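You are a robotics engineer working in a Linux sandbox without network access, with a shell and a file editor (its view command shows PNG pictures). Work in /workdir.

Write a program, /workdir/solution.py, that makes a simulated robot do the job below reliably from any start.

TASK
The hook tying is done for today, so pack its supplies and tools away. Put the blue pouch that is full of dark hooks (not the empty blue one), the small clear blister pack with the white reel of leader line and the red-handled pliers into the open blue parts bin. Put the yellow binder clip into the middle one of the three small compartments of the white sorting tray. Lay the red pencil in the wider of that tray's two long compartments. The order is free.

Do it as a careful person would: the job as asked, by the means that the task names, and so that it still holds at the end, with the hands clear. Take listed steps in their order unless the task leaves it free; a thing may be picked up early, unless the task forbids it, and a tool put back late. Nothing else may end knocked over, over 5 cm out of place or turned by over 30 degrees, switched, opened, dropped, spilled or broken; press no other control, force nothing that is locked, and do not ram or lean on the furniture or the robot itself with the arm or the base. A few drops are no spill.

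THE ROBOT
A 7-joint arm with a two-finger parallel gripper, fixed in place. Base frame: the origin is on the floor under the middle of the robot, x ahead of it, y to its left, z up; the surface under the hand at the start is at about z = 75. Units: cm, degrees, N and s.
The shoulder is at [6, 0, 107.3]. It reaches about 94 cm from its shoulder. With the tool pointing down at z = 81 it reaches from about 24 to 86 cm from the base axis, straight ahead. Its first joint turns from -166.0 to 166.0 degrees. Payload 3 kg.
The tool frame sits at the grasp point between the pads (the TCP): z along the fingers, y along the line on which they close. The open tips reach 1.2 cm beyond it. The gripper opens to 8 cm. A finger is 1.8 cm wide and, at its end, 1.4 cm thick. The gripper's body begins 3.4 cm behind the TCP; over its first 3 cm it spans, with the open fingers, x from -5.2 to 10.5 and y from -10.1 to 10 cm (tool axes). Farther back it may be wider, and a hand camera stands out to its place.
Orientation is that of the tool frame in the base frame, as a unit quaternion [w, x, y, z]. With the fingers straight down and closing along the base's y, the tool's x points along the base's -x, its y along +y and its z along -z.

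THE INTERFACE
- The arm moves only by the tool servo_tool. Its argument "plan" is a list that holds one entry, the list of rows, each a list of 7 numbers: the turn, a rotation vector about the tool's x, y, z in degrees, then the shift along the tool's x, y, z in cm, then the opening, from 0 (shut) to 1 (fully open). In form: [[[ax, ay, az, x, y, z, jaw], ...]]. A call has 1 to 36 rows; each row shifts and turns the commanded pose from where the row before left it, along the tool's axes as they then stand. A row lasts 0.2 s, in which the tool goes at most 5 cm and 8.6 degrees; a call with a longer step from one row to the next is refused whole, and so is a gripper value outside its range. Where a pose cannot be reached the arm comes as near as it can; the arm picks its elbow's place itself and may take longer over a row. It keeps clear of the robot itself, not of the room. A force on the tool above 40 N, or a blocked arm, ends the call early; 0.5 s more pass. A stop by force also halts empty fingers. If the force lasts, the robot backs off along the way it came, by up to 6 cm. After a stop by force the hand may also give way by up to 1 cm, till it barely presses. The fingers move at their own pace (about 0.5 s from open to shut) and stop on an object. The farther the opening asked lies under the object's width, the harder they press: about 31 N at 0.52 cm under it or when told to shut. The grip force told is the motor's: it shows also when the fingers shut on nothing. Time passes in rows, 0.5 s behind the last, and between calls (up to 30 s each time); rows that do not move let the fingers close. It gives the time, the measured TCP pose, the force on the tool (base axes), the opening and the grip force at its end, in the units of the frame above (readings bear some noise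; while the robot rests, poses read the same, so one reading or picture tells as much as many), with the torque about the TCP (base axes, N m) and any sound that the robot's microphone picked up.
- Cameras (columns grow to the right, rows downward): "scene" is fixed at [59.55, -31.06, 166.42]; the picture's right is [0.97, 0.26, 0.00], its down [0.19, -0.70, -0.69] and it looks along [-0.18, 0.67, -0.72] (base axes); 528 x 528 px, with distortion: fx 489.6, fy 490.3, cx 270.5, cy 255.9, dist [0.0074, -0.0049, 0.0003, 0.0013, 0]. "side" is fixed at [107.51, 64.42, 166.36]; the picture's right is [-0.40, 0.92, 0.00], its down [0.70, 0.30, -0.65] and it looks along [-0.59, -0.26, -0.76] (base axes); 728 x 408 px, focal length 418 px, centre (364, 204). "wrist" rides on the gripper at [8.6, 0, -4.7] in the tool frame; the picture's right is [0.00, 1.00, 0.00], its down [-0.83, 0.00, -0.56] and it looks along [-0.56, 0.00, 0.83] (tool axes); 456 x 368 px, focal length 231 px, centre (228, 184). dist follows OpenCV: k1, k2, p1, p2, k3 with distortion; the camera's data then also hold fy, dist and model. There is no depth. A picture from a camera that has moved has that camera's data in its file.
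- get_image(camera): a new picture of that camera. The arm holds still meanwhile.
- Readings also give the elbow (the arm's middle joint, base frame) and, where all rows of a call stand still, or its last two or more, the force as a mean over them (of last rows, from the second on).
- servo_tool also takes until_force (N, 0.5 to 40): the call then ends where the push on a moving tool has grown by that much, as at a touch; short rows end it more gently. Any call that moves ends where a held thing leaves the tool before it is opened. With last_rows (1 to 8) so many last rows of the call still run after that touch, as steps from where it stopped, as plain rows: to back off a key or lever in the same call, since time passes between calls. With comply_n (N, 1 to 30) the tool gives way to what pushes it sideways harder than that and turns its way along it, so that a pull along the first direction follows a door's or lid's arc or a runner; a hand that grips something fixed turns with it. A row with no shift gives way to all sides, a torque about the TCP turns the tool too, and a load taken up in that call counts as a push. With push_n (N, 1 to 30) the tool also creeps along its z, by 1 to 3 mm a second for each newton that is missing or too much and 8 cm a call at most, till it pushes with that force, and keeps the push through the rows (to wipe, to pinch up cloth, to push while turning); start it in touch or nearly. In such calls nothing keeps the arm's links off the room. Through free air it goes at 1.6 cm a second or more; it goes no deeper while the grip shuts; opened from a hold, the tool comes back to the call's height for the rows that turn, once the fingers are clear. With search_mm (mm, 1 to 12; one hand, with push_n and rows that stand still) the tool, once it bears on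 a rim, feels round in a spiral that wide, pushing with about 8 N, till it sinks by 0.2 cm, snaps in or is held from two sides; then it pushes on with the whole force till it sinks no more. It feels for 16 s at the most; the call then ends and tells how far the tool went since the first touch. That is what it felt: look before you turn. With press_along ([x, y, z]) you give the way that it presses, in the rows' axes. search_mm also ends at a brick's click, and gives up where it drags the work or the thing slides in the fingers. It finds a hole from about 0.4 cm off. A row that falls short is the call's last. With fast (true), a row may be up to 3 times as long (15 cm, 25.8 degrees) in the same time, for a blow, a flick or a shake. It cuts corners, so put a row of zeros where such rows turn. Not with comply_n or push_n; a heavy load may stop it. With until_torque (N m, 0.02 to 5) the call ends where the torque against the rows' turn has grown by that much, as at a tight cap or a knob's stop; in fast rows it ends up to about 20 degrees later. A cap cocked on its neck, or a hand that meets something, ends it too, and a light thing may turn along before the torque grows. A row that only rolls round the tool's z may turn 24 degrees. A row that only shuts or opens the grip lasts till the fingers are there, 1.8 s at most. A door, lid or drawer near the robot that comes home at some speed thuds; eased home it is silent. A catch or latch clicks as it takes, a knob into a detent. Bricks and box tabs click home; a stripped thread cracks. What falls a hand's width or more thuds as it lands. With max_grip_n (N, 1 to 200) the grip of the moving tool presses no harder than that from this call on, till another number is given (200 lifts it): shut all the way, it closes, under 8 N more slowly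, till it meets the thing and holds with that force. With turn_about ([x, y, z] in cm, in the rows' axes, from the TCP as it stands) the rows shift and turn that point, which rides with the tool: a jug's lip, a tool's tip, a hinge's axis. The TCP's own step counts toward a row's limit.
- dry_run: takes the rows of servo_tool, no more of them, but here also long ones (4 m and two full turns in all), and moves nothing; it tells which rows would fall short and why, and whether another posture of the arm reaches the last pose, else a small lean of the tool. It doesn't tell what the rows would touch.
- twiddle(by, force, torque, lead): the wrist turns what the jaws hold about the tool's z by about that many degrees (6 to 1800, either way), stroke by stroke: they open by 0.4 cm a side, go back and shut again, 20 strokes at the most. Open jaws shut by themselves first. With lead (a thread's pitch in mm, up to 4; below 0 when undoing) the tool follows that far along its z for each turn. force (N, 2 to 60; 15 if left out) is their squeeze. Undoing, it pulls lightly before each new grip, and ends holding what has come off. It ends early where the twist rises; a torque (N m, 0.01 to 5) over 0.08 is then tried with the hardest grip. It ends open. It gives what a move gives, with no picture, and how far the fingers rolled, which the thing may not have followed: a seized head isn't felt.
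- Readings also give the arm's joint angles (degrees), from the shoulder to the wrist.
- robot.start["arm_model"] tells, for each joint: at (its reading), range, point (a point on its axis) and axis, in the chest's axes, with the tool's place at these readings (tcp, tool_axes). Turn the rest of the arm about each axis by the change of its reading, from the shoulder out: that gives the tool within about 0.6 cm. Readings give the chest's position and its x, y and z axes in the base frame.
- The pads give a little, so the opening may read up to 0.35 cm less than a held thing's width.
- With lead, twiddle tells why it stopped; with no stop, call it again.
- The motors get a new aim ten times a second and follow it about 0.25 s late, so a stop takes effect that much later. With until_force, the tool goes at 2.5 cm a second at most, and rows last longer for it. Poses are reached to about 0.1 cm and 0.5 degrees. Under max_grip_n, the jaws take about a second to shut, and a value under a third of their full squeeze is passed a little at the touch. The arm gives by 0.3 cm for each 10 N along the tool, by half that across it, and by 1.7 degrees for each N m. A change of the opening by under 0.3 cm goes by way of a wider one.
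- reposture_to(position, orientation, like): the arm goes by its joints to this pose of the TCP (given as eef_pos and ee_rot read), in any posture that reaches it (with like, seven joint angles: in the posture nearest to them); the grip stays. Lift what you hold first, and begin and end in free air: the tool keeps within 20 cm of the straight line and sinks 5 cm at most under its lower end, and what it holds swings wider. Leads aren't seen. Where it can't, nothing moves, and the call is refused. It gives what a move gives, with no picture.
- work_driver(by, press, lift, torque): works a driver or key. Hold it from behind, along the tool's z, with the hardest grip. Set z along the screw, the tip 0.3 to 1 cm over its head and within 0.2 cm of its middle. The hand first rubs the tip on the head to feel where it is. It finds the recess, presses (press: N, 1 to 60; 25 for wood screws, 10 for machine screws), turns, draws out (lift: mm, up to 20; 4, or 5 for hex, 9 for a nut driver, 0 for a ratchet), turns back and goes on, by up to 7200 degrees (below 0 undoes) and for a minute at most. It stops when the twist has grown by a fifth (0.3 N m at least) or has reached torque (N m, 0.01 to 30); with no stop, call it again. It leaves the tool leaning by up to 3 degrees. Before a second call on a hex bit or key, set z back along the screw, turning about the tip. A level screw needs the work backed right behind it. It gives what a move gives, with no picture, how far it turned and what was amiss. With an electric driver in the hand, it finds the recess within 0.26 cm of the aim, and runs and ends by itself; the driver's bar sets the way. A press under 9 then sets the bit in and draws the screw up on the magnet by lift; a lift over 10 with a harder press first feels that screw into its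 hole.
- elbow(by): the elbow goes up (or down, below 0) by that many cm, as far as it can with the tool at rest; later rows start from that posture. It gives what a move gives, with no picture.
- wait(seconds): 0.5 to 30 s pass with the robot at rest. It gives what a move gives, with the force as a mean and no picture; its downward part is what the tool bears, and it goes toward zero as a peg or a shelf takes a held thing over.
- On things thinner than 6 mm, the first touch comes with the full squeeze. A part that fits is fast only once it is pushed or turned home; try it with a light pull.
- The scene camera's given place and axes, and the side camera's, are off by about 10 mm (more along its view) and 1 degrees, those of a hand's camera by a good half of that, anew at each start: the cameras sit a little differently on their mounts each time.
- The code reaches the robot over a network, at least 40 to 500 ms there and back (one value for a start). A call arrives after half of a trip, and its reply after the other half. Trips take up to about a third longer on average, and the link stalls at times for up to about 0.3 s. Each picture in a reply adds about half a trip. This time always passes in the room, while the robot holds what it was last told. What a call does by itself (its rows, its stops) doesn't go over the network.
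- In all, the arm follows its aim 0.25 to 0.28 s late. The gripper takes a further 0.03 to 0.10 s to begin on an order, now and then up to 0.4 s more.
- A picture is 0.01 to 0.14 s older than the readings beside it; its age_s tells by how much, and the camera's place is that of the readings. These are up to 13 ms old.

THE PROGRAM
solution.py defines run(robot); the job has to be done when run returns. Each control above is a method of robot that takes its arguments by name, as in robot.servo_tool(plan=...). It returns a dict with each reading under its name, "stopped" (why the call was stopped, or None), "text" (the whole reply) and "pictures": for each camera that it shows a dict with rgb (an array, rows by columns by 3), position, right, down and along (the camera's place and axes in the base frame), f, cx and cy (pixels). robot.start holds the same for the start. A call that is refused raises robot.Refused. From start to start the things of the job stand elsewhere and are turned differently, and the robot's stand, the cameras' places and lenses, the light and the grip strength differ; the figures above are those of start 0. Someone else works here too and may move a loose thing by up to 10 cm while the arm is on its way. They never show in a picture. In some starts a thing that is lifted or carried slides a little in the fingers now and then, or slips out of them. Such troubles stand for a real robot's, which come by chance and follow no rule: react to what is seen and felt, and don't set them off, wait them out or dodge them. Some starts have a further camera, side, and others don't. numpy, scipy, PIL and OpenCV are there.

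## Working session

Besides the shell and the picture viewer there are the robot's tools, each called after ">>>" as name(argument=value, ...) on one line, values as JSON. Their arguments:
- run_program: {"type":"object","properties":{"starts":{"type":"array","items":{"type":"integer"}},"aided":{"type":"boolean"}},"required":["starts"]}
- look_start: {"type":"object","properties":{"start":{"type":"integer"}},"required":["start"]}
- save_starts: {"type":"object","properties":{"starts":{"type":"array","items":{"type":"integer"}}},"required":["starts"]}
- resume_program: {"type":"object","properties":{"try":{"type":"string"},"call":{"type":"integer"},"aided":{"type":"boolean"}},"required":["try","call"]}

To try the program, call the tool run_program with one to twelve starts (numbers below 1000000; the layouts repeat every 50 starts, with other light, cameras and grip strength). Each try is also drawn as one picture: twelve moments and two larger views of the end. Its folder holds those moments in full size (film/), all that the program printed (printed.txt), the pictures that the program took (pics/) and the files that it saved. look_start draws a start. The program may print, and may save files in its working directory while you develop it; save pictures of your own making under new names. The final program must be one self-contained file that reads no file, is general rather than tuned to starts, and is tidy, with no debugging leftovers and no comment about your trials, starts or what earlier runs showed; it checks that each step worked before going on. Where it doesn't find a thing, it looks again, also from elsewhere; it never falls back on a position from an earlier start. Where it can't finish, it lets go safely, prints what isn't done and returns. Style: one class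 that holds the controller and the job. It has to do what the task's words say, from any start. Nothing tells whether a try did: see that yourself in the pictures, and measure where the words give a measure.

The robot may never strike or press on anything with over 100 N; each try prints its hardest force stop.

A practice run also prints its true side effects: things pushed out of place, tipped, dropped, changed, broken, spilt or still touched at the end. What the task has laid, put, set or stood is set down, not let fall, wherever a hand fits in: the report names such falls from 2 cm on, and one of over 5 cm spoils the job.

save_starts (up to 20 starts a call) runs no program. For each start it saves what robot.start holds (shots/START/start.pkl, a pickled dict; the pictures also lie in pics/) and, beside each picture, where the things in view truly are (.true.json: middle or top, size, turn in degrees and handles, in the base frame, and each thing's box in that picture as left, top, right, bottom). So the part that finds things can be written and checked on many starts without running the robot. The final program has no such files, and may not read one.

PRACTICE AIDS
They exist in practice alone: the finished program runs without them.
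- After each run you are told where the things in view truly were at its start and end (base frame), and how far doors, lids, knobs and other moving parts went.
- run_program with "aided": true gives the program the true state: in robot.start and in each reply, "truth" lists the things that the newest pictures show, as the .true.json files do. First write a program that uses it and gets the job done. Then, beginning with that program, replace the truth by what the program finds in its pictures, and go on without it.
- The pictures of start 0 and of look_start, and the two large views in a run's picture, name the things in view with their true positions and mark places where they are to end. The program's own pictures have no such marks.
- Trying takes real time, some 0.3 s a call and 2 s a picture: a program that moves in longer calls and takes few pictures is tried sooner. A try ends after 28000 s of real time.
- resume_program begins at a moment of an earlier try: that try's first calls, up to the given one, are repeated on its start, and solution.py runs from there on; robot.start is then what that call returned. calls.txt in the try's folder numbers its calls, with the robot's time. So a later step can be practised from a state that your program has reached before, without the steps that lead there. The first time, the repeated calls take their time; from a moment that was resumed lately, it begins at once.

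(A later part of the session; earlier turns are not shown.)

```bash
cd /workdir && sed -n 1,470p solution.py
```

```text
"""Packs the hook-tying things away: pliers, line pack and hook pouch into the blue bin,
the binder clip and the pencil into their compartments of the sorting tray.

Lengths are in cm and angles in degrees, in the robot's base frame. The pose of a thing is
(x, y, z of what it rests on, yaw). Things are found by matching simple shape models to
the pictures; grips and places are chosen by trying the hand's shape against what stands around.
"""
import functools
import itertools
from types import SimpleNamespace

import cv2
import numpy as np
from scipy import fft
from scipy.optimize import least_squares, minimize
from scipy.spatial.transform import Rotation

TABLE = 75.0
SHOULDER = np.array([6.0, 0.0, 107.3])
DOWN = np.diag([-1.0, 1.0, -1.0])
CAMERA_AT = np.array([8.6, 0.0, -4.7])
CAMERA_TILT = 34.0
FULL_GAP = 8.0
TIP = 1.23
HOVER = 9.0
ATTEMPTS = 8
# How far the wrist may be from the shoulder, and how much farther when nothing else helps.
REACH, STRETCH = 71.0, 0.6
# The distance from the shoulder beyond which a thing is hard to take.
FAR = 82.0
# The last bearing at which the arm looks around, short of the post on its stand.
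LEFTMOST = 96.0
# How far one finger draws a thing in as the jaws narrow.
RAKE = 3.0
WRIST_UNDERSIDE = np.array([(x, y, -6.0) for x in np.linspace(-5, 5, 8) for y in np.linspace(-5, 5, 8)])
RED, YELLOW, BLUE, FILM, LIGHT, PALE, SOLID, GREY, THIN, HOOKS, CRINKLED, UNSEEN = range(12)

# What the hand must keep clear of, as blocks (x0, x1, y0, y1, height) in each thing's own frame.
BLOCKS = {
    'bin': [(-7.5, -6.8, -11.8, 11.8, 12.5), (6.8, 7.5, -11.8, 11.8, 12.5),
            (-7.5, 7.5, 10.0, 11.8, 12.5), (-7.5, 7.5, -11.8, -11.0, 6.9),
            (-7.5, 7.5, -11.8, 11.8, 0.4)],
    'tray': [(-13.0, 13.0, -8.5, -7.4, 3.5), (-13.0, 13.0, 7.4, 8.5, 3.5),
             (-13.0, -11.8, -8.5, 8.5, 3.5), (11.8, 13.0, -8.5, 8.5, 3.5),
             (-13.0, 13.0, -0.25, 0.2, 3.2), (-13.0, 13.0, 3.95, 4.4, 3.2),
             (-4.1, -3.65, -8.5, 0.0, 3.2), (3.65, 4.1, -8.5, 0.0, 3.2),
             (-13.0, 13.0, -8.5, 8.5, 0.4)],
    'pliers': [(-8.6, 1.6, -2.7, 2.7, 1.6), (1.6, 8.6, -1.3, 1.3, 1.4)],
    'pack': [(-3.1, 3.1, -4.4, 4.4, 1.9)],
    'pouch': [(-6.0, 6.0, -6.0, 6.0, 2.2)],
    'empty pouch': [(-6.0, 6.0, -6.0, 6.0, 0.2)],
    'clip': [(-1.1, 3.4, -1.25, 1.25, 2.0)],
    'pencil': [(-8.6, 8.6, -0.4, 0.4, 0.8)],
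}

# Where each thing goes: the container, and the compartment as (x0, x1, y0, y1) in its frame.
RIMS = {'bin': (7.5, 11.8), 'tray': (13.0, 8.5)}
BIN_INSIDE = (-6.8, 6.8, -11.0, 11.0)
GOALS = {
    'pliers': ('bin', BIN_INSIDE),
    'pack': ('bin', BIN_INSIDE),
    'pouch': ('bin', BIN_INSIDE),
    'clip': ('tray', (-3.65, 3.65, -7.4, -0.25)),
    'pencil': ('tray', (-11.8, 11.8, 0.2, 3.95)),
}

# For each thing: the finger gaps that mean it is held, and how far to open to let it go.
HOLDS = {'pliers': ((3.8, 6.4), 1.2), 'pack': ((5.0, 6.6), 1.0), 'pouch': ((0.12, 5.0), FULL_GAP),
         'clip': ((1.0, 3.3), 0.6), 'pencil': ((0.4, 1.2), 1.2)}
# How far over the table the fingertips shut.
CLEARANCE = {'pliers': 0.25, 'pack': 0.2, 'pouch': 0.0, 'clip': 0.2, 'pencil': 0.06}
# Forces (N): what counts as a touch, how the fingertips press on a thing, and two grips.
TOUCH, PRESS, GENTLE, FIRM = 3.0, 4.0, 5.0, 200.0
# Where the shut fingertips go to shift each thing: on top of it, or beside it on either side.
TOP_SPOTS = {'pliers': [(4.0, 0)],
             'pack': list(itertools.product((-2, 0, 2), (-2, 0, 2))),
             'pouch': list(itertools.product((-3, 0, 3), (-3, 0, 3)))}
SIDE_SPOTS = {'pliers': [(-5.5, 4.4), (-2.5, 4.3), (0.5, 4.0), (3.8, 3.0), (6.5, 2.7)],
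              'clip': [(-0.6, 2.9), (0.6, 2.9), (2.6, 2.5), (-2.8, 0.0), (-2.8, 1.2)],
              'pencil': [(x, 2.1) for x in (-6.5, -4.5, -2, 0, 2, 4.5, 6.5)] + [(-10.3, 0), (10.3, 0)]}
# Each thing's radius of gyration under a push.
GYRATION = {'pliers': 5.2, 'pack': 3.4, 'pouch': 5.2, 'clip': 1.9, 'pencil': 5.0}
# The match above which a close view surely shows the thing, and what else could pass for it.
SURE = {'bin': 0.7, 'tray': 0.8, 'pliers': 0.62, 'pack': 0.68, 'pouch': 0.55, 'clip': 0.55, 'pencil': 0.5}
LOOKALIKES = {'pencil': ('pliers', 'bin'), 'pouch': ('empty pouch',), 'empty pouch': ('pouch', 'bin')}
# How things may lie: the pliers with each handle swung out about the pivot, the pack turned over.
VARIANTS = {'pliers': (0, 4, 8, 12, 16, 20), 'pack': (0, 180)}
PIVOT = 4.6
HANDLE_LINE = ((-8.6, -5.0, -1.5, 1.6), (2.05, 2.02, 1.75, 1.3))
HANDLE_RADIUS = 0.77
# What shows a thing in the bin: a colour class, in a patch of at least this width and area.
SIGNS = {'pliers': (RED, 0.6, 6), 'pack': (PALE, 3.0, 7), 'pouch': (CRINKLED, 1.4, 16)}


def spin(axis, angle):
    """Rotation matrix about the x (0), y (1) or z (2) axis."""
    c, s = np.cos(np.radians(angle)), np.sin(np.radians(angle))
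    i, j = (axis + 1) % 3, (axis + 2) % 3
    m = np.eye(3)
    m[i, i], m[i, j], m[j, i], m[j, j] = c, -s, s, c
    return m


def to_base(points, pose):
    return np.asarray(points, float) @ spin(2, pose[3]).T + pose[:3]


def to_local(points, pose):
    return (np.asarray(points, float) - pose[:3]) @ spin(2, pose[3])


def lattice(x0, x1, y0, y1, z0, z1, step):
    """Points that fill a box, its faces included."""
    axes = [np.linspace(a, b, int(np.ceil(abs(b - a) / step)) + 1)
            for a, b in ((x0, x1), (y0, y1), (z0, z1))]
    return np.stack(np.meshgrid(*axes), -1).reshape(-1, 3)


def ramp(value, low, high):
    return np.clip((value - low) / (high - low), 0.0, 1.0)


def bearing(point):
    return np.degrees(np.arctan2(point[1] - SHOULDER[1], point[0] - SHOULDER[0]))


def span_to(point):
    return np.hypot(point[0] - SHOULDER[0], point[1] - SHOULDER[1])


def polar(radius, angle, z):
    return np.array([*(SHOULDER + spin(2, angle)[:, 0] * radius)[:2], z])


def height_of(name):
    return BLOCKS[name][0][4]


def first(items):
    return items[0]


def wrap(angle):
    return (angle + 180.0) % 360.0 - 180.0


class Packer:
    """The arm's controller and the job. A step that doesn't work raises RuntimeError."""

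    def __init__(self, robot):
        self.robot = robot
        self.read(robot.start)
        self.aim = (self.pos, self.rot)
        self.jaw = FULL_GAP
        self.load = np.empty((0, 3))
        self.covered = None
        self.mount = np.zeros(6)
        self.variant = dict.fromkeys(BLOCKS, 0)
        self.crumpled = False
        self.surveyed = False
        self.body = self.body_points()
        self.where = {}
        self.tall = []
        self.overview = []
        self.close_view = None
        self.taken_from = None
        self.tried = {name: [] for name in GOALS}
        self.pushes_made = dict.fromkeys(GOALS, 0)
        self.packed = set()
        self.troubles = (RuntimeError, robot.Refused)

    # ------------------------------------------------------------------ the arm

    def read(self, reply):
        w, x, y, z = reply['ee_rot']
        self.pos = np.array(reply['eef_pos'], float)
        self.rot = Rotation.from_quat([x, y, z, w]).as_matrix()
        self.gap = reply['finger_gap']
        self.joints = reply['joint angles']

    @staticmethod
    def hand(yaw, pitch=0.0, roll=0.0):
        """Tool axes with the fingers down; the camera is on the side away from yaw, and pitch raises it."""
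        return spin(2, yaw) @ DOWN @ spin(1, pitch) @ spin(0, roll)

    @staticmethod
    def state_of(pos, rot):
        """A tool pose as (x, y, z, lean about x, lean about y, yaw), the yaw within the wrist's range."""
        axis = np.cross((0, 0, -1.0), rot[:, 2])
        lean = axis * np.arccos(np.clip(-rot[2, 2], -1, 1)) / max(np.linalg.norm(axis), 1e-9)
        level = Rotation.from_rotvec(-lean).as_matrix() @ rot @ DOWN
        middle = bearing(pos) + 45
        yaw = middle + wrap(np.degrees(np.arctan2(level[1, 0], level[0, 0])) - middle)
        return np.array([*pos, *np.degrees(lean[:2]), yaw])

    def pose_of(self, state):
        lean = Rotation.from_rotvec((*state[3:5], 0), degrees=True).as_matrix()
        return state[:3], lean @ self.hand(state[5])

    @staticmethod
    def posture(pos, rot):
        """How the arm stands, elbow up, for a tool pose: the wrist's centre, its distance from the
        shoulder, the upper arm's lean and the angles of the last two joints."""
        down = rot[:, 2]
        flange = pos - 20.7 * down
        forearm = flange - SHOULDER
        for _ in range(3):
            back = (forearm @ down) * down - forearm
            back /= max(np.linalg.norm(back), 1e-6)
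            wrist = flange + 8.8 * back
            out = wrist - SHOULDER
            span, level = np.linalg.norm(out), np.hypot(out[0], out[1])
            slope = np.arctan2(out[2], level)
            upper = slope + np.arccos(np.clip((span ** 2 - 477.8) / (65.32 * span), -1, 1))
            lower = slope - np.arccos(np.clip((span ** 2 + 477.8) / (78.6 * span), -1, 1)) - 0.21
            forearm = np.array([*(out[:2] * np.cos(lower) / level), np.sin(lower)])
        bend = np.degrees(np.arccos(np.clip(forearm @ down, -1, 1))) * np.sign(back @ (SHOULDER - flange))
        return SimpleNamespace(wrist=wrist, span=span, lean=75.4 - np.degrees(upper), bend=bend,
                               roll=-np.degrees(np.arctan2(back @ rot[:, 1], back @ rot[:, 0])))

    def spare_reach(self, pos, rot):
        return REACH - self.posture(pos, rot).span

    def reachable(self, pos, rot, above=0.0, stretch=0.0):
        """Whether the arm can take a pose, and also stand by some height above it."""
        arm = self.posture(pos, rot)
        turn = bearing(pos) - self.state_of(pos, rot)[5]
        return (26 < arm.span <= REACH + stretch and arm.bend > 12 and -195 < turn < 105
                and -195 < turn + wrap(arm.roll - turn) < 105
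                and (not above or self.reachable(pos + (0, 0, above), rot)))

    def follow(self, states, speed=22.0, **options):
        """Moves through some states, easing in and out. With until_force, tells if it met something."""
        states = np.vstack([self.state_of(*self.aim), *states])
        steps = np.diff(states, axis=0)
        effort = np.maximum(np.linalg.norm(steps[:, :3], axis=1) / (0.2 * speed),
                            np.linalg.norm(steps[:, 3:], axis=1) / 7.0) + 1e-6
        count = int(np.ceil(effort.sum())) + 2
        pace = np.minimum(3, np.minimum(np.arange(count) + 1, count - np.arange(count)))
        marks = np.cumsum(pace) / pace.sum() * effort.sum()
        path = np.array([np.interp(marks, np.r_[0, np.cumsum(effort)], column) for column in states.T]).T
        for row in range(0, count, 36):
            poses = [self.aim] + [self.pose_of(state) for state in path[row:row + 36]]
            rows = [[*Rotation.from_matrix(r0.T @ r1).as_rotvec(degrees=True).tolist(),
                     *(r0.T @ (p1 - p0)).tolist(), float(self.jaw / FULL_GAP)]
                    for (p0, r0), (p1, r1) in zip(poses, poses[1:])]
            reply = self.robot.servo_tool(plan=[rows], **options)
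            self.read(reply)
            self.aim = poses[-1]
            touched = 'as much as was asked' in (reply['stopped'] or '')
            if touched:
                self.aim = (np.array([*self.aim[0][:2], self.pos[2]]), self.aim[1])
            turn_error = Rotation.from_matrix(self.rot.T @ self.aim[1]).magnitude()
            error = max(np.linalg.norm(self.pos - self.aim[0]), 20 * turn_error)
            if error > 0.45:
                self.aim = (self.pos, self.rot)
            if touched:
                return True
            if reply['stopped'] or error > 1.5:
                raise RuntimeError(reply['stopped'] or 'the arm fell short')
        return False

    def move(self, pos, rot=None, **options):
        return self.follow([self.state_of(pos, self.aim[1] if rot is None else rot)], **options)

    def rise(self, height, speed=8.0, **options):
        return self.move(self.aim[0] + (0, 0, height), speed=speed, **options)

    def feel_down(self, pos):
        """Comes down to a place, the last stretch slowly; tells if it touched something."""
        return (self.move(pos + (0, 0, 0.9), until_force=TOUCH)
                or self.move(pos, speed=1.0, until_force=TOUCH))

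    def settle(self, height):
        """Makes up for the small error in height that a move leaves."""
        if abs(height - self.pos[2]) > 0.05:
            self.rise(height - self.pos[2], until_force=TOUCH)

    def set_jaw(self, opening, rows=3, **options):
        """Opens or shuts the fingers; if they catch on the table, it lifts them a little and goes on."""
        self.jaw = min(opening, FULL_GAP)
        plan = [[[0, 0, 0, 0, 0, 0, float(self.jaw / FULL_GAP)]] * rows]
        for _ in range(3):
            reply = self.robot.servo_tool(plan=plan, **options)
            self.read(reply)
            if not reply['stopped']:
                break
            self.aim = (self.pos, self.rot)
            self.rise(0.08)

    def press(self):
        """Lets the fingertips bear lightly on what lies under them."""
        pos, rot = self.aim
        self.set_jaw(self.jaw, 6, push_n=PRESS, press_along=(-rot[2]).tolist())
        self.aim = (np.array([*pos[:2], self.pos[2] - 0.02 * PRESS]), rot)

    # ------------------------------------------------------------------ keeping clear

    @staticmethod
    @functools.lru_cache(maxsize=64)
    def finger_points(opening):
        """Points on each of the two fingers, in the tool's frame."""
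        sections = ((TIP, 1.34), (-0.6, 1.34), (-1.0, 1.62), (-1.4, 1.9), (-1.8, 2.17),
                    (-2.2, 2.44), (-3.4, 2.44))
        finger = np.vstack([lattice(-0.9, 0.9, opening / 2, opening / 2 + thick, z, z, 0.95)
                            for z, thick in sections])
        return finger, finger * (1, -1, 1)

    @staticmethod
    def body_points():
        """Points on the underside of the gripper's body, camera and flange, in the tool's frame."""
        plates = [(-1.8, 1.8, -10.2, 10.2, -3.4), (-2.4, 2.4, -10.2, 10.2, -8.0),
                  (-5.3, -2.9, -1.7, 1.7, -4.3), (-5.3, -2.9, -1.7, 1.7, -8.0),
                  (7.4, 10.8, -1.5, 1.5, -5.0), (3.1, 10.8, -1.5, 1.5, -7.0),
                  (-4.3, 4.3, -8.8, 4.3, -10.6), (-4.5, 4.5, -4.5, 4.5, -17.0)]
        return np.vstack([lattice(x0, x1, y0, y1, z, z, 1.3) for x0, x1, y0, y1, z in plates])

    def obstacles(self, skip=None):
        """All known blocks, as rows of (x, y, z, yaw, x0, x1, y0, y1, height)."""
        rows = [(*pose, *block) for name, pose in self.where.items()
                if name != skip and name not in self.packed for block in BLOCKS[name]]
        return np.array(rows + [(*pose, *block) for pose, block in self.tall]).reshape(-1, 9)

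    @staticmethod
    def ground(points, blocks, margin):
        """The height of what stands under some points, or within a margin beside them."""
        c, s = np.cos(np.radians(blocks[:, 3])), np.sin(np.radians(blocks[:, 3]))
        dx, dy = points[:, :1] - blocks[:, 0], points[:, 1:2] - blocks[:, 1]
        x, y = c * dx + s * dy, c * dy - s * dx
        over = ((x > blocks[:, 4] - margin) & (x < blocks[:, 5] + margin)
                & (y > blocks[:, 6] - margin) & (y < blocks[:, 7] + margin))
        return np.where(over, blocks[:, 2] + blocks[:, 8], TABLE).max(1, initial=TABLE)

    def lowest(self, pos, rot, points, blocks, margin):
        """How low the TCP can come down at a place before the wrist or some points of the tool land."""
        wrist = self.posture(pos, rot).wrist + WRIST_UNDERSIDE
        points = np.vstack([points @ rot.T + pos, wrist])
        return pos[2] + (self.ground(points, blocks, margin) - points[:, 2]).max()

    @staticmethod
    def tipped(load):
        """Points of a load as it is held, and as it would hang if it tipped in the fingers."""
        return np.vstack([load @ spin(1, angle) for angle in (0, 30, -30, 60, -60)])

    def draw_in(self, path):
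        """Shifts the states that are out of reach toward the shoulder."""
        for state in path:
            while self.spare_reach(*self.pose_of(state)) < 0:
                state[:2] -= spin(2, bearing(state))[:2, 0] * 0.25

    def travel(self, pos, rot, skip=None):
        """Goes to a pose, rising on the way as far as the hand and its load need."""
        start, goal = self.state_of(*self.aim), self.state_of(pos, rot)
        count = int(max(np.linalg.norm((goal - start)[:2]) / 2, np.abs(goal - start)[3:].max() / 8)) + 2
        path = np.linspace(start, goal, count)
        points = np.vstack([self.body, *self.finger_points(max(self.jaw, self.gap)), self.tipped(self.load)])
        blocks = self.obstacles(skip)
        self.draw_in(path)
        for state in path:
            at, axes = self.pose_of(state)
            over_table = TABLE + 4.5 - (points @ axes[2]).min()
            state[2] = max(state[2], over_table, self.lowest(at, axes, points, blocks, 2.5) + 2.0)
        height = np.minimum(np.maximum.accumulate(path[:, 2]), np.maximum.accumulate(path[::-1, 2])[::-1])
        padded = np.pad(height, 1, 'edge')
        path[:, 2] = np.maximum(padded[:-2], np.maximum(height, padded[2:]))
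        self.draw_in(path)
        self.follow([*path, goal], speed=15.0 if len(self.load) else 22.0)
        if abs(self.joints[2]) > 25:
            self.read(self.robot.elbow(by=20))

    def look_at(self, point, distance, tilt=CAMERA_TILT, yaw=None):
        """Takes a picture of a point; with the full tilt the camera looks straight down."""
        now = self.state_of(*self.aim)[5] if yaw is None else yaw
        options = []
        for heading, pitch in itertools.product(now + np.arange(-180, 180, 10), {tilt, 22, 10, 0}):
            rot = self.hand(heading, pitch)
            pos = point[:3] - rot @ (spin(1, -CAMERA_TILT)[:, 2] * distance + CAMERA_AT)
            if self.reachable(pos, rot) and pos[2] > TABLE + 14:
                arm = self.posture(pos, rot)
                cramp = max(0, 15 - arm.lean) + max(0, 35 - arm.bend) / 2
                turn = abs(self.state_of(pos, rot)[5] - now)
                options.append((turn / 12 + abs(pitch - tilt) + cramp, pos, rot))
        if not options:
            nearer = polar(np.clip(span_to(point) - 4, 35, 90), bearing(point), point[2])
            return self.look_at(nearer, distance + 1, tilt, yaw)
        self.attempt(self.travel, *min(options, key=first)[1:])
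        return self.snap()

    def other_side(self, point, angle):
        """The hand's yaw for a second look at a point: turned toward the middle of the wrist's range."""
        yaw = self.state_of(*self.aim)[5]
        return yaw + (angle if yaw < bearing(point) + 45 else -angle)

    # ------------------------------------------------------------------ pictures

    def view_of(self, picture, on_wrist):
        """A picture as maps of colour classes, with its camera and the hand masked out."""
        rgb = picture['rgb'].astype(np.float32)
        top, low = rgb.max(2), rgb.min(2)
        neutral = (low > 90) & (top < 245) & (top < 1.4 * low)
        if neutral.sum() > 300:
            cast = np.median(rgb[neutral] / rgb[neutral].mean(1, keepdims=True), 0)
            rgb /= cast
        r, g, b = cv2.split(rgb)
        cloth, white = np.percentile(rgb.max(2), [12, 98])
        level = (rgb.max(2) - cloth) / max(white - cloth, 120.0)
        maps = np.zeros((*r.shape, UNSEEN + 1), np.float32)
        maps[..., RED] = ramp((r - np.maximum(g, b)) / (r + 25), 0.15, 0.35)
        maps[..., YELLOW] = ramp((np.minimum(r, g) - b - 0.7 * np.abs(r - g)) / (g + 25), 0.09, 0.26)
        blueness = (b - (r + g) / 2) / (b + 40)
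        maps[..., BLUE] = ramp(blueness, 0.25, 0.42)
        maps[..., SOLID] = ramp(level, 0.13, 0.36)
        maps[..., LIGHT] = maps[..., SOLID] * (1 - maps[..., [RED, YELLOW, BLUE]].max(2))
        maps[..., PALE] = maps[..., LIGHT] * (1 - ramp(blueness, 0.17, 0.25))
        maps[..., GREY] = (rgb.mean(2) - cloth) / max(white - cloth, 120.0)
        reddish = cv2.dilate(maps[..., RED], np.ones((7, 7), np.uint8))
        dark = 1 - np.max([ramp(level, 0.2, 0.45), maps[..., BLUE], reddish], 0)
        around = cv2.medianBlur(picture['rgb'][..., 1].copy(), 9)
        maps[..., THIN] = ramp(np.abs(picture['rgb'][..., 1] - around.astype(np.float32)), 5, 25)
        grain = cv2.blur(maps[..., THIN], (11, 11))
        maps[..., HOOKS] = ramp(grain, 0.15, 0.35) * ramp(cv2.blur(dark, (11, 11)), 0.1, 0.35)
        maps[..., CRINKLED] = np.maximum(maps[..., HOOKS], ramp(grain, 0.05, 0.15) * maps[..., BLUE])
        blank = np.eye(UNSEEN + 1)[UNSEEN]
        maps[[0, -1]] = maps[:, [0, -1]] = blank
        view = SimpleNamespace(
            maps=maps, on_wrist=on_wrist, eye=np.array(picture['position'], float),
            axes=np.array([picture[k] for k in ('right', 'down', 'along')], float),
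            focal=np.array([picture['f'], picture.get('fy', picture['f'])]),
            centre=np.array([picture['cx'], picture['cy']]), dist=picture.get('dist'))
        maps[..., FILM] = maps[..., BLUE]
        if 'bin' in self.where:
            box = to_base(lattice(-7.5, 7.5, -11.8, 11.8, 0, 12.5, 1.5), self.where['bin'])
            maps[..., FILM] *= 1 - self.silhouette(view, [box])
        if on_wrist:
            parts = [*self.finger_points(self.gap), self.load]
            hidden = self.silhouette(view, [part @ self.rot.T + self.pos for part in parts])
            hidden[-12:] = 1
            if self.covered is not None:
                hidden[self.covered] = 1
            pad = 15 if self.mount.any() else 45
            maps[cv2.dilate(hidden, np.ones((pad, pad), np.uint8)) > 0] = blank
        return view

    def silhouette(self, view, bodies):
        """A mask of the pixels that some convex bodies, given as points, cover in a view."""
        mask = np.zeros(view.maps.shape[:2], np.uint8)
        for points in bodies:
            points = points[(points - view.eye) @ view.axes[2] > 1.0]
            if len(points):
                cv2.fillConvexPoly(mask, cv2.convexHull(self.project(view, points).astype(np.int32)), 1)
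        return mask

    def snap(self, camera='wrist'):
        picture = self.robot.get_image(camera=camera)['pictures'][camera]
        return self.view_of(picture, camera == 'wrist')

    def camera_of(self, view, mount=None):
        """Place and axes of a view's camera, corrected for how it sits on the wrist."""
        if not view.on_wrist:
            return view.eye, view.axes
        mount = self.mount if mount is None else mount
        return (view.eye + mount[:3] @ view.axes,
                Rotation.from_rotvec(mount[3:], degrees=True).as_matrix() @ view.axes)

    def project(self, view, points):
        eye, axes = self.camera_of(view)
        q = (points - eye) @ axes.T
        xy = q[..., :2] / np.maximum(q[..., 2:], 1e-3)
        if view.dist is not None:
            rr = np.minimum((xy ** 2).sum(-1, keepdims=True), 1.0)
```

```bash
cd /workdir && sed -n 470,900p solution.py
```

```text
            rr = np.minimum((xy ** 2).sum(-1, keepdims=True), 1.0)
            xy = xy * (1 + rr * (view.dist[0] + rr * (view.dist[1] + rr * view.dist[4])))
        return np.clip(xy * view.focal + view.centre, -5000, 5000)

    def sample(self, view, points):
        """The view's colour classes at points in space."""
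        pixels = np.clip(self.project(view, points), 0, np.array(view.maps.shape[1::-1]) - 1.001)
        whole = pixels.astype(int)
        col, row = whole[..., 0], whole[..., 1]
        part = (pixels - whole).astype(np.float32)
        a, b = part[..., :1], part[..., 1:]
        return ((view.maps[row, col] * (1 - a) + view.maps[row, col + 1] * a) * (1 - b)
                + (view.maps[row + 1, col] * (1 - a) + view.maps[row + 1, col + 1] * a) * b)

    # ------------------------------------------------------------------ finding things

    @staticmethod
    @functools.lru_cache(maxsize=None)
    def appearance(name, variant):
        """How a thing looks: groups of (colour class, weight, points in its frame)."""
        step = 0.5 if name in ('bin', 'tray') else 0.3 if 'pouch' in name else 0.15
        grid = lattice(-16.5, 16.5, -16.5, 16.5, 0, 0, step)
        x, y = grid[:, 0], grid[:, 1]
        radius = np.hypot(x, y)

        def box(x0, x1, y0, y1):
            return np.maximum(np.maximum(x0 - x, x - x1), np.maximum(y0 - y, y - y1))

        def band(colour, weight, distance, near, far, z):
            return colour, weight, grid[(distance > near) & (distance <= far)] + (0, 0, z)

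        def patch(colour, weight, distance, z, inner=9.0, outer=0.9):
            return [band(colour, weight, distance, -inner, 0, z),
                    band(colour, -weight, distance, 0, outer, z)]

        if name == 'bin':
            rim = box(-7.5, 7.5, -11.8, 11.8)
            return [band(BLUE, 1.0, rim, -9, 0, 12.5), band(BLUE, -1.0, rim, 0, 2.5, 12.5)]
        if name == 'tray':
            return patch(LIGHT, 1.0, box(-13, 13, -8.5, 8.5), 3.4, outer=2.0)
        if name == 'pliers':
            along, out, _ = (np.c_[x - PIVOT, np.abs(y), 0 * x] @ spin(2, -variant) + (PIVOT, 0, 0)).T
            across = np.abs(out - np.interp(along, *HANDLE_LINE))
            handles = np.maximum(across - HANDLE_RADIUS, np.abs(along + 3.5) - 5.1)
            head = box(3.2, 8.3, -0.75, 0.75)
            return [*patch(RED, 0.8, handles, 0.9), band(LIGHT, 0.2, head, -9, 0, 1.0),
                    band(RED, -0.5, head, -9, 0, 1.0)]
        if name == 'pack':
            card, z = box(-3.1, 3.1, -4.4, 4.4), 1.9 if variant else 0.3
            return [band(LIGHT, 0.8, card, -1.0, 0, z), band(SOLID, -1.0, card, 0, 1.0, z),
                    band(LIGHT, 0.2, radius, -1, 1.8, 1.7)]
        if name == 'pouch':
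            return [band(FILM, 0.8, radius, 2.8, 5.2, 1.0), band(FILM, -0.8, radius, 8.0, 9.5, 1.0),
                    band(HOOKS, 0.45, radius, -1, 2.8, 1.6), band(BLUE, -0.55, radius, -1, 2.2, 1.6)]
        if name == 'crumpled pouch':
            return [band(FILM, 1.85, radius, -1, 4.3, 2.3), band(FILM, -1.0, radius, 6.0, 8.5, 2.3),
                    band(HOOKS, 0.42, radius, -1, 3.0, 2.3)]
        if name == 'empty pouch':
            return [band(FILM, 1.35, radius, -1, 4.6, 0.5), band(FILM, -1.2, radius, 5.5, 8.5, 0.5)]
        if name == 'clip':
            wires, beside = box(1.7, 3.4, -0.8, 0.8), box(-3.4, 3.4, -3.4, 3.4)
            beside[(box(-1.7, 1.7, -1.9, 1.9) < 0) | (box(0, 4, -1.2, 1.2) < 0)] = 9
            return [*patch(YELLOW, 0.9, box(-1.13, 1.13, -1.3, 1.3), 0.9),
                    band(THIN, 0.3, wires, -9, 0, 1.0), band(THIN, -0.3, beside, -9, 0, 1.0)]
        shaft = box(-6.7, 6.7, -0.35, 0.35)
        return [*patch(RED, 1.1, shaft, 0.4, outer=1.0), *patch(SOLID, 0.2, shaft, 0.4, outer=1.0)]

    def look_of(self, name):
        """How a thing looks now. Once handled, the pouch is told from the empty one only by its place."""
        handled = name == 'pouch' and self.crumpled and 'empty pouch' in self.where
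        return self.appearance('crumpled pouch' if handled else name, self.variant[name])

    def search(self, name, view, centre, radius, rest=TABLE):
        """The best few (score, pose) for a thing within a radius of a point, in one view."""
        groups = self.look_of(name)
        step = 0.6 if name in ('bin', 'tray') else 0.4 if 'pouch' in name else 0.25
        half = int(max(np.hypot(*p[:, :2].T).max() for _, _, p in groups) / step) + 2
        size = fft.next_fast_len(2 * (int(radius / step) + half), real=True)
        u, v = np.meshgrid(*[(np.arange(size) - size // 2) * step] * 2)
        height = rest + groups[0][2][0, 2]
        maps = self.sample(view, np.dstack([u + centre[0], v + centre[1], np.full(u.shape, height)]))
        used = sorted({colour for colour, _, _ in groups} | {UNSEEN})
        spectra = fft.rfft2(maps[..., used].transpose(2, 0, 1))
        best, yaws = np.full(u.shape, -9.0), np.zeros(u.shape)
        period = 360 if name in ('pliers', 'clip') else 1 if 'pouch' in name else 180
        for yaw in range(0, period, {'pencil': 4, 'clip': 15}.get(name, 7)):
            kernels = np.zeros((len(used), size, size), np.float32)
            for colour, weight, points in groups:
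                col, row = -np.rint((points @ spin(2, yaw).T)[:, :2] / step).astype(int).T
                np.add.at(kernels[used.index(colour)], (row, col), weight / len(points))
                np.add.at(kernels[-1], (row, col), 0.6 * min(weight, 0) / len(points))
            score = fft.irfft2((spectra * fft.rfft2(kernels)).sum(0), u.shape)
            yaws[score > best] = yaw
            best = np.maximum(best, score)
        best[np.hypot(u, v) > radius] = -9
        found = []
        for _ in range(3):
            at = np.unravel_index(best.argmax(), best.shape)
            found.append((best[at], np.array([u[at] + centre[0], v[at] + centre[1], rest, yaws[at]])))
            best[np.hypot(u - u[at], v - v[at]) < 0.6 * half * step + 2] = -9
        return found

    def in_sight(self, view, points):
        """Which points a view shows: those in the picture that neither the hand nor the bin hides."""
        maps = self.sample(view, points)
        return (maps[:, UNSEEN] < 0.01) & (maps[:, BLUE] - maps[:, FILM] < 0.5)

    def refine(self, name, views, pose, if_hidden=0.0):
        """Fits a thing's look closely to some views, and its height if two show it; gives (score, pose)."""
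        terms = []
        for view in views:
            groups = [(c, w, p[self.in_sight(view, to_base(p, pose))], len(p))
                      for c, w, p in self.look_of(name)]
            if all(len(p) > 0.4 * whole for _, _, p, whole in groups):
                terms.append((view, np.vstack([p for _, _, p, _ in groups]),
                              np.concatenate([np.full(len(p), c) for c, _, p, _ in groups]),
                              np.concatenate([np.full(len(p), w / len(p)) for _, w, p, _ in groups])))
        if not terms:
            return if_hidden, pose
        stiffness = 0.02 if len(terms) > 1 else 0.5

        def misfit(trial):
            scores = [self.sample(view, to_base(points, trial))[np.arange(len(points)), colours] @ weights
                      for view, points, colours, weights in terms]
            return stiffness * abs(trial[2] - pose[2]) + 1e-4 * abs(trial[3] - pose[3]) - np.mean(scores)

        simplex = np.vstack([pose, pose + np.diag([0.4, 0.4, 0.4, 4.0])])
        fit = minimize(misfit, pose, method='Nelder-Mead',
                       options=dict(initial_simplex=simplex, xatol=0.03, fatol=1e-3, maxfev=250))
        return -fit.fun, fit.x

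    @staticmethod
    def outline(name):
        """Points on a container's upper edges, and their outward normals."""
        a, b, z, corner = (7.55, 11.8, 12.5, 1.5) if name == 'bin' else (13.0, 8.5, 3.4, 2.5)
        front = 6.9 if name == 'bin' else z
        sides = [(lattice(corner - a, a - corner, b, b, z, z, 0.7), (0, 1, 0)),
                 (lattice(corner - a, a - corner, -b, -b, front, front, 0.7), (0, -1, 0)),
                 (lattice(a, a, corner - b, b - corner, z, z, 0.7), (1, 0, 0)),
                 (lattice(-a, -a, corner - b, b - corner, z, z, 0.7), (-1, 0, 0))]
        return (np.vstack([p for p, _ in sides]),
                np.vstack([np.tile(n, (len(p), 1)) for p, n in sides]).astype(float))

    def edges(self, name, view, pose, reach):
        """Looks for a container's edge across each outline point: rays, and which are seen and found."""
        points, normals = self.outline(name)
        t = np.arange(-reach - 0.4, reach + 0.41, 0.04)
        lines = to_base(points[:, None] + normals[:, None] * t[:, None], pose)
        maps = self.sample(view, lines)
        profile = maps[..., BLUE if name == 'bin' else GREY]
        drop = -np.gradient(cv2.GaussianBlur(profile, (0, 0), 2, sigmaY=0.01), axis=1) / 0.04
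        peak = (drop * (np.abs(t) <= reach)).argmax(1)
        strength = drop[np.arange(len(peak)), peak]
        weights = np.clip(drop - 0.4 * strength[:, None], 0, None) * (np.abs(t - t[peak, None]) < 0.4) + 1e-9
        spots = (lines * weights[..., None]).sum(1) / weights.sum(1)[:, None]
        eye, axes = self.camera_of(view)
        to_eye = to_local(eye, pose) - points
        overhang = 0.2 if name == 'tray' else -0.05
        seen = (maps[..., UNSEEN].max(1) < 0.01) & ((to_eye * normals).sum(1) < overhang * to_eye[:, 2])
        return (spots - eye) @ axes.T, seen, seen & (strength > 0.35)

    def fit_container(self, name, views, pose, calibrate=False):
        """Fits the bin's or tray's edges to views, if asked with the wrist camera's mount; till that
        is known, the height may give a little. Gives (share of the edges in sight that fit, pose)."""
        points, normals = self.outline(name)
        pose = np.array([pose[0], pose[1], TABLE, pose[3]])
        stiffness = (0.01, 0.01, 10.0 if calibrate or self.mount.any() else 0.05, 0.01)
        for reach in (2.0, 1.2, 0.7, 0.4):
            sightings = [self.edges(name, view, pose, reach) for view in views]
            before = np.array([pose[0], pose[1], TABLE, pose[3]])

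            def offsets(x):
                out = []
                for view, (rays, _, found) in zip(views, sightings):
                    eye, axes = self.camera_of(view, x[4:] if calibrate else self.mount)
                    rays = rays[found] @ axes
                    spots = eye + rays * ((x[2] + points[found, 2] - eye[2]) / rays[:, 2])[:, None]
                    out.append(((to_local(spots, x[:4]) - points[found]) * normals[found]).sum(1))
                return np.concatenate([*out, stiffness * (x[:4] - before), 0.05 * x[4:]])

            guess = np.r_[pose, self.mount if calibrate else []]
            fit = least_squares(offsets, guess, loss='cauchy', f_scale=reach / 8)
            pose = fit.x[:4]
            if calibrate:
                self.mount = fit.x[4:]
        fitting = np.abs(fit.fun[:-len(guess)]) < 0.3
        facing = np.vstack([normals[found] for _, _, found in sightings])[fitting]
        if np.abs(facing).sum(0)[:2].min() < 5 or abs(pose[2] - TABLE) > 3:
            return 0.0, pose
        return fitting.sum() / sum(seen.sum() for _, seen, _ in sightings), pose

    def divider_contrast(self, view, pose):
        """How clearly the tray's two short dividers show where this pose puts them."""
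        strip = lattice(-6.0, 6.0, -6.0, -1.5, 3.0, 3.0, 0.15)
        grey = self.sample(view, to_base(strip, pose))[:, GREY].reshape(-1, len(np.unique(strip[:, 0])))
        slope = np.abs(np.gradient(np.median(grey, 0)))
        near = np.abs(np.abs(np.unique(strip[:, 0])) - 3.9) < 0.9
        return slope[near].mean() / 0.15

    def match(self, name, view, centre, radius, rest=TABLE):
        """The best (score, pose) of a thing near a point, in a close view; notes how it lies."""
        results = []
        for variant in VARIANTS.get(name, (0,)):
            self.variant[name] = variant
            fits = [self.fit(name, view, pose) if score > 0.2 else (0.0, pose)
                    for score, pose in self.search(name, view, centre, radius, rest)[:2]]
            results += [(score, pose, variant) for score, pose in fits if not self.claimed(name, pose)]
            if any(score > 0.85 for score, _, _ in results):
                break
        score, pose, self.variant[name] = max(results, key=first, default=(0.0, centre, 0))
        return score, pose

    def fit_bin(self, views, pose):
        """Fits the bin both ways round, from a few places along its length.
        Once its front is known, that way counts for more."""
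        fits = [self.fit_container('bin', views, np.r_[to_base((0, shift, 0), pose), pose[3] + turn])
                for shift, turn in itertools.product((0, 2.2, -2.2), (0, 180))]
        if self.surveyed:
            fits = [(score - 0.15 * (abs(wrap(at[3] - self.where['bin'][3])) > 90), at) for score, at in fits]
        return max(fits, key=first)

    def fit(self, name, view, pose):
        """Improves a rough pose; a container is also tried the other way round."""
        if name == 'bin':
            return self.fit_bin([view], pose)
        if name == 'tray':
            score, pose = self.fit_container(name, [view], pose)
            sides = [(self.divider_contrast(view, p), p) for p in (pose, pose + (0, 0, 0, 180))]
            (other, _), (contrast, pose) = sorted(sides, key=first)
            return score * (contrast > max(0.12, 3 * other)), pose
        return self.refine(name, [view], pose)

    def find_tall_things(self, views, centre):
        """Blocks for light things near a point that stand as high as the hand's body.
        A column holds one if it is seen light, all the way up, from every side."""
        step = 0.5
        u, v = np.meshgrid(*[np.arange(-24, 24.1, step)] * 2)
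        misses, votes, top_views = np.zeros(u.shape), np.zeros(u.shape), np.zeros(u.shape)
        for view, z in itertools.product(views, (3.0, 6.0, 9.0, 11.6)):
            maps = self.sample(view, np.dstack([u + centre[0], v + centre[1], np.full(u.shape, TABLE + z)]))
            seen = maps[..., UNSEEN] < 0.01
            light = cv2.morphologyEx(maps[..., LIGHT], cv2.MORPH_CLOSE, np.ones((3, 3), np.uint8))
            misses += seen & (light < 0.3)
            votes += seen
            top_views += seen * (z > 10)
        filled = ((misses <= 0.04 * votes) & (top_views >= 3)).astype(np.uint8)
        blocks = []
        for contour in cv2.findContours(filled, cv2.RETR_EXTERNAL, cv2.CHAIN_APPROX_NONE)[0]:
            (col, row), (a, b), yaw = cv2.minAreaRect(contour)
            if cv2.contourArea(contour) * step ** 2 > 9:
                a, b = (a + 2) * step / 2, (b + 2) * step / 2
                pose = np.array([centre[0] - 24 + col * step, centre[1] - 24 + row * step, TABLE, yaw])
                blocks.append((pose, (-a, a, -b, b, 12.6)))
        return blocks

    def sweep(self):
        """Looks over the table from above and with the fixed cameras; gives (view, its middle, radius)."""
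        scene = self.robot.start['pictures']['scene']
        along = np.array(scene['along'])
        middle = bearing(scene['position'] + along * (TABLE - scene['position'][2]) / along[2])
        angles = min(middle + 60, LEFTMOST) - np.array([84, 56, 28, 0])
        if bearing(self.pos) > angles.mean():
            angles = angles[::-1]
        views = []
        for angle in angles:
            spot = polar(60, angle, TABLE)
            views.append((self.look_at(spot, 48, 28, angle + 90), spot, 38))
        fixed = [camera for camera in self.robot.start['pictures'] if camera != 'wrist']
        return views + [(self.snap(camera), polar(58, middle + 12, TABLE), 62) for camera in fixed]

    def claimed(self, name, pose):
        """Whether a place lies on another thing that could be mistaken for this one."""
        for other in LOOKALIKES.get(name, ()):
            size = np.abs(BLOCKS[other]).max(0)[[1, 3]] + 0.5
            if other in self.where and (np.abs(to_local(pose[:3], self.where[other])[:2]) < size).all():
                return True
        return False

    def candidates(self, name, views):
        """Likely poses of a thing in wide views, the best first."""
        found = [(score - 0.1 * (not view.on_wrist), pose) for view, spot, radius in views
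                 for score, pose in self.search(name, view, spot, radius) if score > 0.35]
        distinct = []
        for _, pose in sorted(found, key=first, reverse=True):
            if (28 < span_to(pose) < 105 and not self.claimed(name, pose)
                    and all(np.hypot(*(pose - p)[:2]) > 8 for p in distinct)):
                distinct.append(pose)
        return distinct[:3]

    def inspect(self, name, guess):
        """Looks closely near a guess, if need be from other sides too; tells if the thing is there.
        One that lies on top of the tray is matched again at that height."""
        distance = {'bin': 36, 'tray': 29, 'pouch': 29}.get(name, 26)
        yaw = None
        for tilt in (CAMERA_TILT, 15, CAMERA_TILT, 15):
            view = self.look_at(np.array([*guess[:2], TABLE]), distance + 3 * (tilt < 20), tilt, yaw)
            score, pose = self.match(name, view, guess, 14)
            if score < 0.3 and yaw is not None:
                return False
            if score > SURE[name] and np.hypot(*(pose - guess)[:2]) < 5:
                self.close_view, self.where[name] = view, pose
                if name in GOALS and self.resting(name)[2] > TABLE + 1:
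                    score, raised = self.match(name, view, pose, 5, self.resting(name)[2])
                    self.where[name] = raised if score > SURE[name] else pose
                return True
            if score > 0.3 and np.hypot(*(pose - guess)[:2]) >= 5:
                guess = pose
            else:
                yaw = self.other_side(guess, 80)
        return False

    def find(self, name):
        """Finds a thing where it was last seen, else wherever the wide views show it; tells if it did."""
        def guesses():
            if name in self.where:
                yield self.where[name]
            yield from self.candidates(name, self.overview)
            self.overview = self.sweep()
            yield from self.candidates(name, self.overview)

        tried = []
        for guess in guesses():
            if sum(np.hypot(*(guess - other)[:2]) < 4 for other in tried) < 2:
                tried.append(guess)
                if self.attempt(self.inspect, name, guess):
                    return True
        return False

    def require(self, name):
        if not self.find(name):
            raise RuntimeError(f'could not find the {name}')
        return self.where[name]

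    def survey(self):
        """Finds the containers and the things, and calibrates the wrist camera on the tray."""
        self.overview = self.sweep()
        tray = self.require('tray')
        views = [self.close_view] + [view for view, _, _ in self.overview if view.on_wrist]
        views += [self.look_at(tray, 28, 12, bearing(tray) + turn) for turn in (170, -10)]
        self.where['tray'] = self.fit_container('tray', views, tray, calibrate=True)[1]
        for name in ('bin', *GOALS):
            for pose in self.candidates(name, self.overview)[:1]:
                self.where[name] = pose
        pouch = self.require('pouch')
        outward = spin(2, bearing(pouch))
        views = [self.close_view] + [view for view, _, _ in self.overview if view.on_wrist]
        for offset, tilt, turn in (((4, 15, 0), 25, 180), ((4, -15, 0), 25, 180), ((2, 0, 4), -8, 80),
                                   ((4, 0, 0), 0, 0), ((2, 0, 4), -8, -80)):
            views.append(self.look_at(pouch[:3] + outward @ offset, 42, tilt, bearing(pouch) + turn))
        self.tall = self.find_tall_things(views, pouch)
        for pose in self.candidates('empty pouch', [(view, pouch, 30) for view in views])[:1]:
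            self.where['empty pouch'] = pose
        home = self.require('bin')
        views = [self.close_view, self.look_at(home, 40, 8, self.other_side(home, 70))]
        score, home = self.fit_bin(views, home)
        if score < SURE['bin']:
            raise RuntimeError('the bin did not stay in place')
        self.where['bin'], self.surveyed = home, True
        return True

    # ------------------------------------------------------------------ choosing grips and places

    def splay(self, x):
        """How much farther out the pliers' handles lie at a place along them than when shut."""
        return max(0.0, PIVOT - x) * np.tan(np.radians(self.variant['pliers']))

    def sound(self, name, grip):
        """Whether the fingers of a twisted grip come down clear of a thing and can square it up.
        Leaning ones may ride over the pencil, so they are kept for when pushing it has not helped."""
        twist = abs(grip.twist)
        if name == 'pliers':
            along, out, _ = spin(2, twist) @ (-0.9, grip.opening / 2, 0) + (grip.x, 0, 0)
            return out > np.interp(along, *HANDLE_LINE) + self.splay(along) + HANDLE_RADIUS + 0.25
        if name == 'pencil':
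            level = not grip.roll and (twist <= 15 or abs(grip.pitch) <= 10)
            return level or not twist or self.pushes_made[name] >= 2
        return not twist or grip.heading % 180 == 90

    def grips(self, name):
        """Ways to take a thing, each with how much worse it is: the place along the thing, the hand's
        heading to it, the twist by which the closing fingers turn it, the hand's lean and its opening."""
        spots, headings, twists, openings = {0: 0}, {0: 0, 180: 0}, (0,), {FULL_GAP: 0}
        pitches, rolls = (0, 10, 20, -10), {0: 0}
        if name == 'pliers':
            spots, twists = {-1.5: 0, -0.3: 2, -2.8: 2, 0.6: 6}, (0, 15, -15, 30, -30)
        elif name == 'pack':
            headings, twists, rolls = {90: 0, 270: 0, 0: 8, 180: 8}, (0, 15, -15), {0: 0, 6: 5, -6: 5}
        elif name == 'pouch':
            headings, pitches = dict.fromkeys(range(0, 360, 15), 0), (0, 8, 16)
            rolls = {0: 0, 6: 12, -6: 12}
        elif name == 'clip':
            openings, rolls = {4.6: 0, 3.6: 4}, {0: 0, 6: 3, -6: 3}
        else:
            spots, twists = {-6: 0, 6: 0, -4: 3, 4: 3, 0: 9}, (0, 15, -15, 30, -30, 45, -45)
            openings, pitches, rolls = {2.6: 0}, (0, 10, 20, 28, 35, -10), {0: 0, 6: 12, -6: 12}
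        for x, heading, twist, opening, pitch, roll in itertools.product(
                spots, headings, twists, openings, pitches, rolls):
            grip = SimpleNamespace(x=x, heading=heading, twist=twist, pitch=pitch, roll=roll,
                                   opening=opening, blocked=False)
            failed = [old for old in self.tried[name]
                      if abs(old.x - x) <= (2 if old.blocked and name == 'pencil' else 0)]
            repeats = any(abs(wrap(2 * (heading + twist - old.heading - old.twist))) <= 90 if old.blocked
                          else (old.heading, old.twist) == (heading, twist) for old in failed)
            cost = (spots[x] + headings[heading] + openings[opening] + rolls[roll]
                    + abs(twist) / 5 + abs(pitch) / 6 + 4 * len(failed))
            if name == 'pencil':
                cost += 0.5 * (x * (heading - 90) > 0) + abs(twist) * (abs(pitch) + 4 * abs(roll)) / 80
                grip.opening += abs(twist) / 25
            if self.sound(name, grip) and not repeats:
                yield cost, grip

    def resting(self, name):
        """A thing's pose, at the height of the table or of the part of the tray that it lies on."""
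        pose = self.where[name]
        x0, x1, y0, y1, _ = BLOCKS[name][0]
        under = to_base(lattice(0.7 * x0, 0.7 * x1, 0.5 * y0, 0.5 * y1, 0, 0, 0.2), pose)
        tray = np.array([(*self.where['tray'], *block) for block in BLOCKS['tray']])
        return np.array([*pose[:2], self.ground(under, tray, 0.0).max(), pose[3]])

    def grip_pose(self, grip, pose):
        """The tool's pose for a grip on a thing, with the fingertips on what the thing rests on."""
        rot = self.hand(pose[3] + grip.heading + grip.twist, grip.pitch, grip.roll)
        pos = to_base((grip.x, 0, 0), pose) - 0.75 * rot[:, 2]
        pos[2] = pose[2] - (np.vstack(self.finger_points(grip.opening)) @ rot[2]).min()
        return pos, rot

    def load_of(self, name, grip):
        """Points of a thing in the tool's frame, once the fingers have squared it up."""
        if name == 'pouch':
            return lattice(-5.0, 5.0, -3.5, 3.5, 0.0, 6.0, 1.8) @ spin(1, grip.pitch)
        square = SimpleNamespace(**{**vars(grip), 'twist': 0})
```

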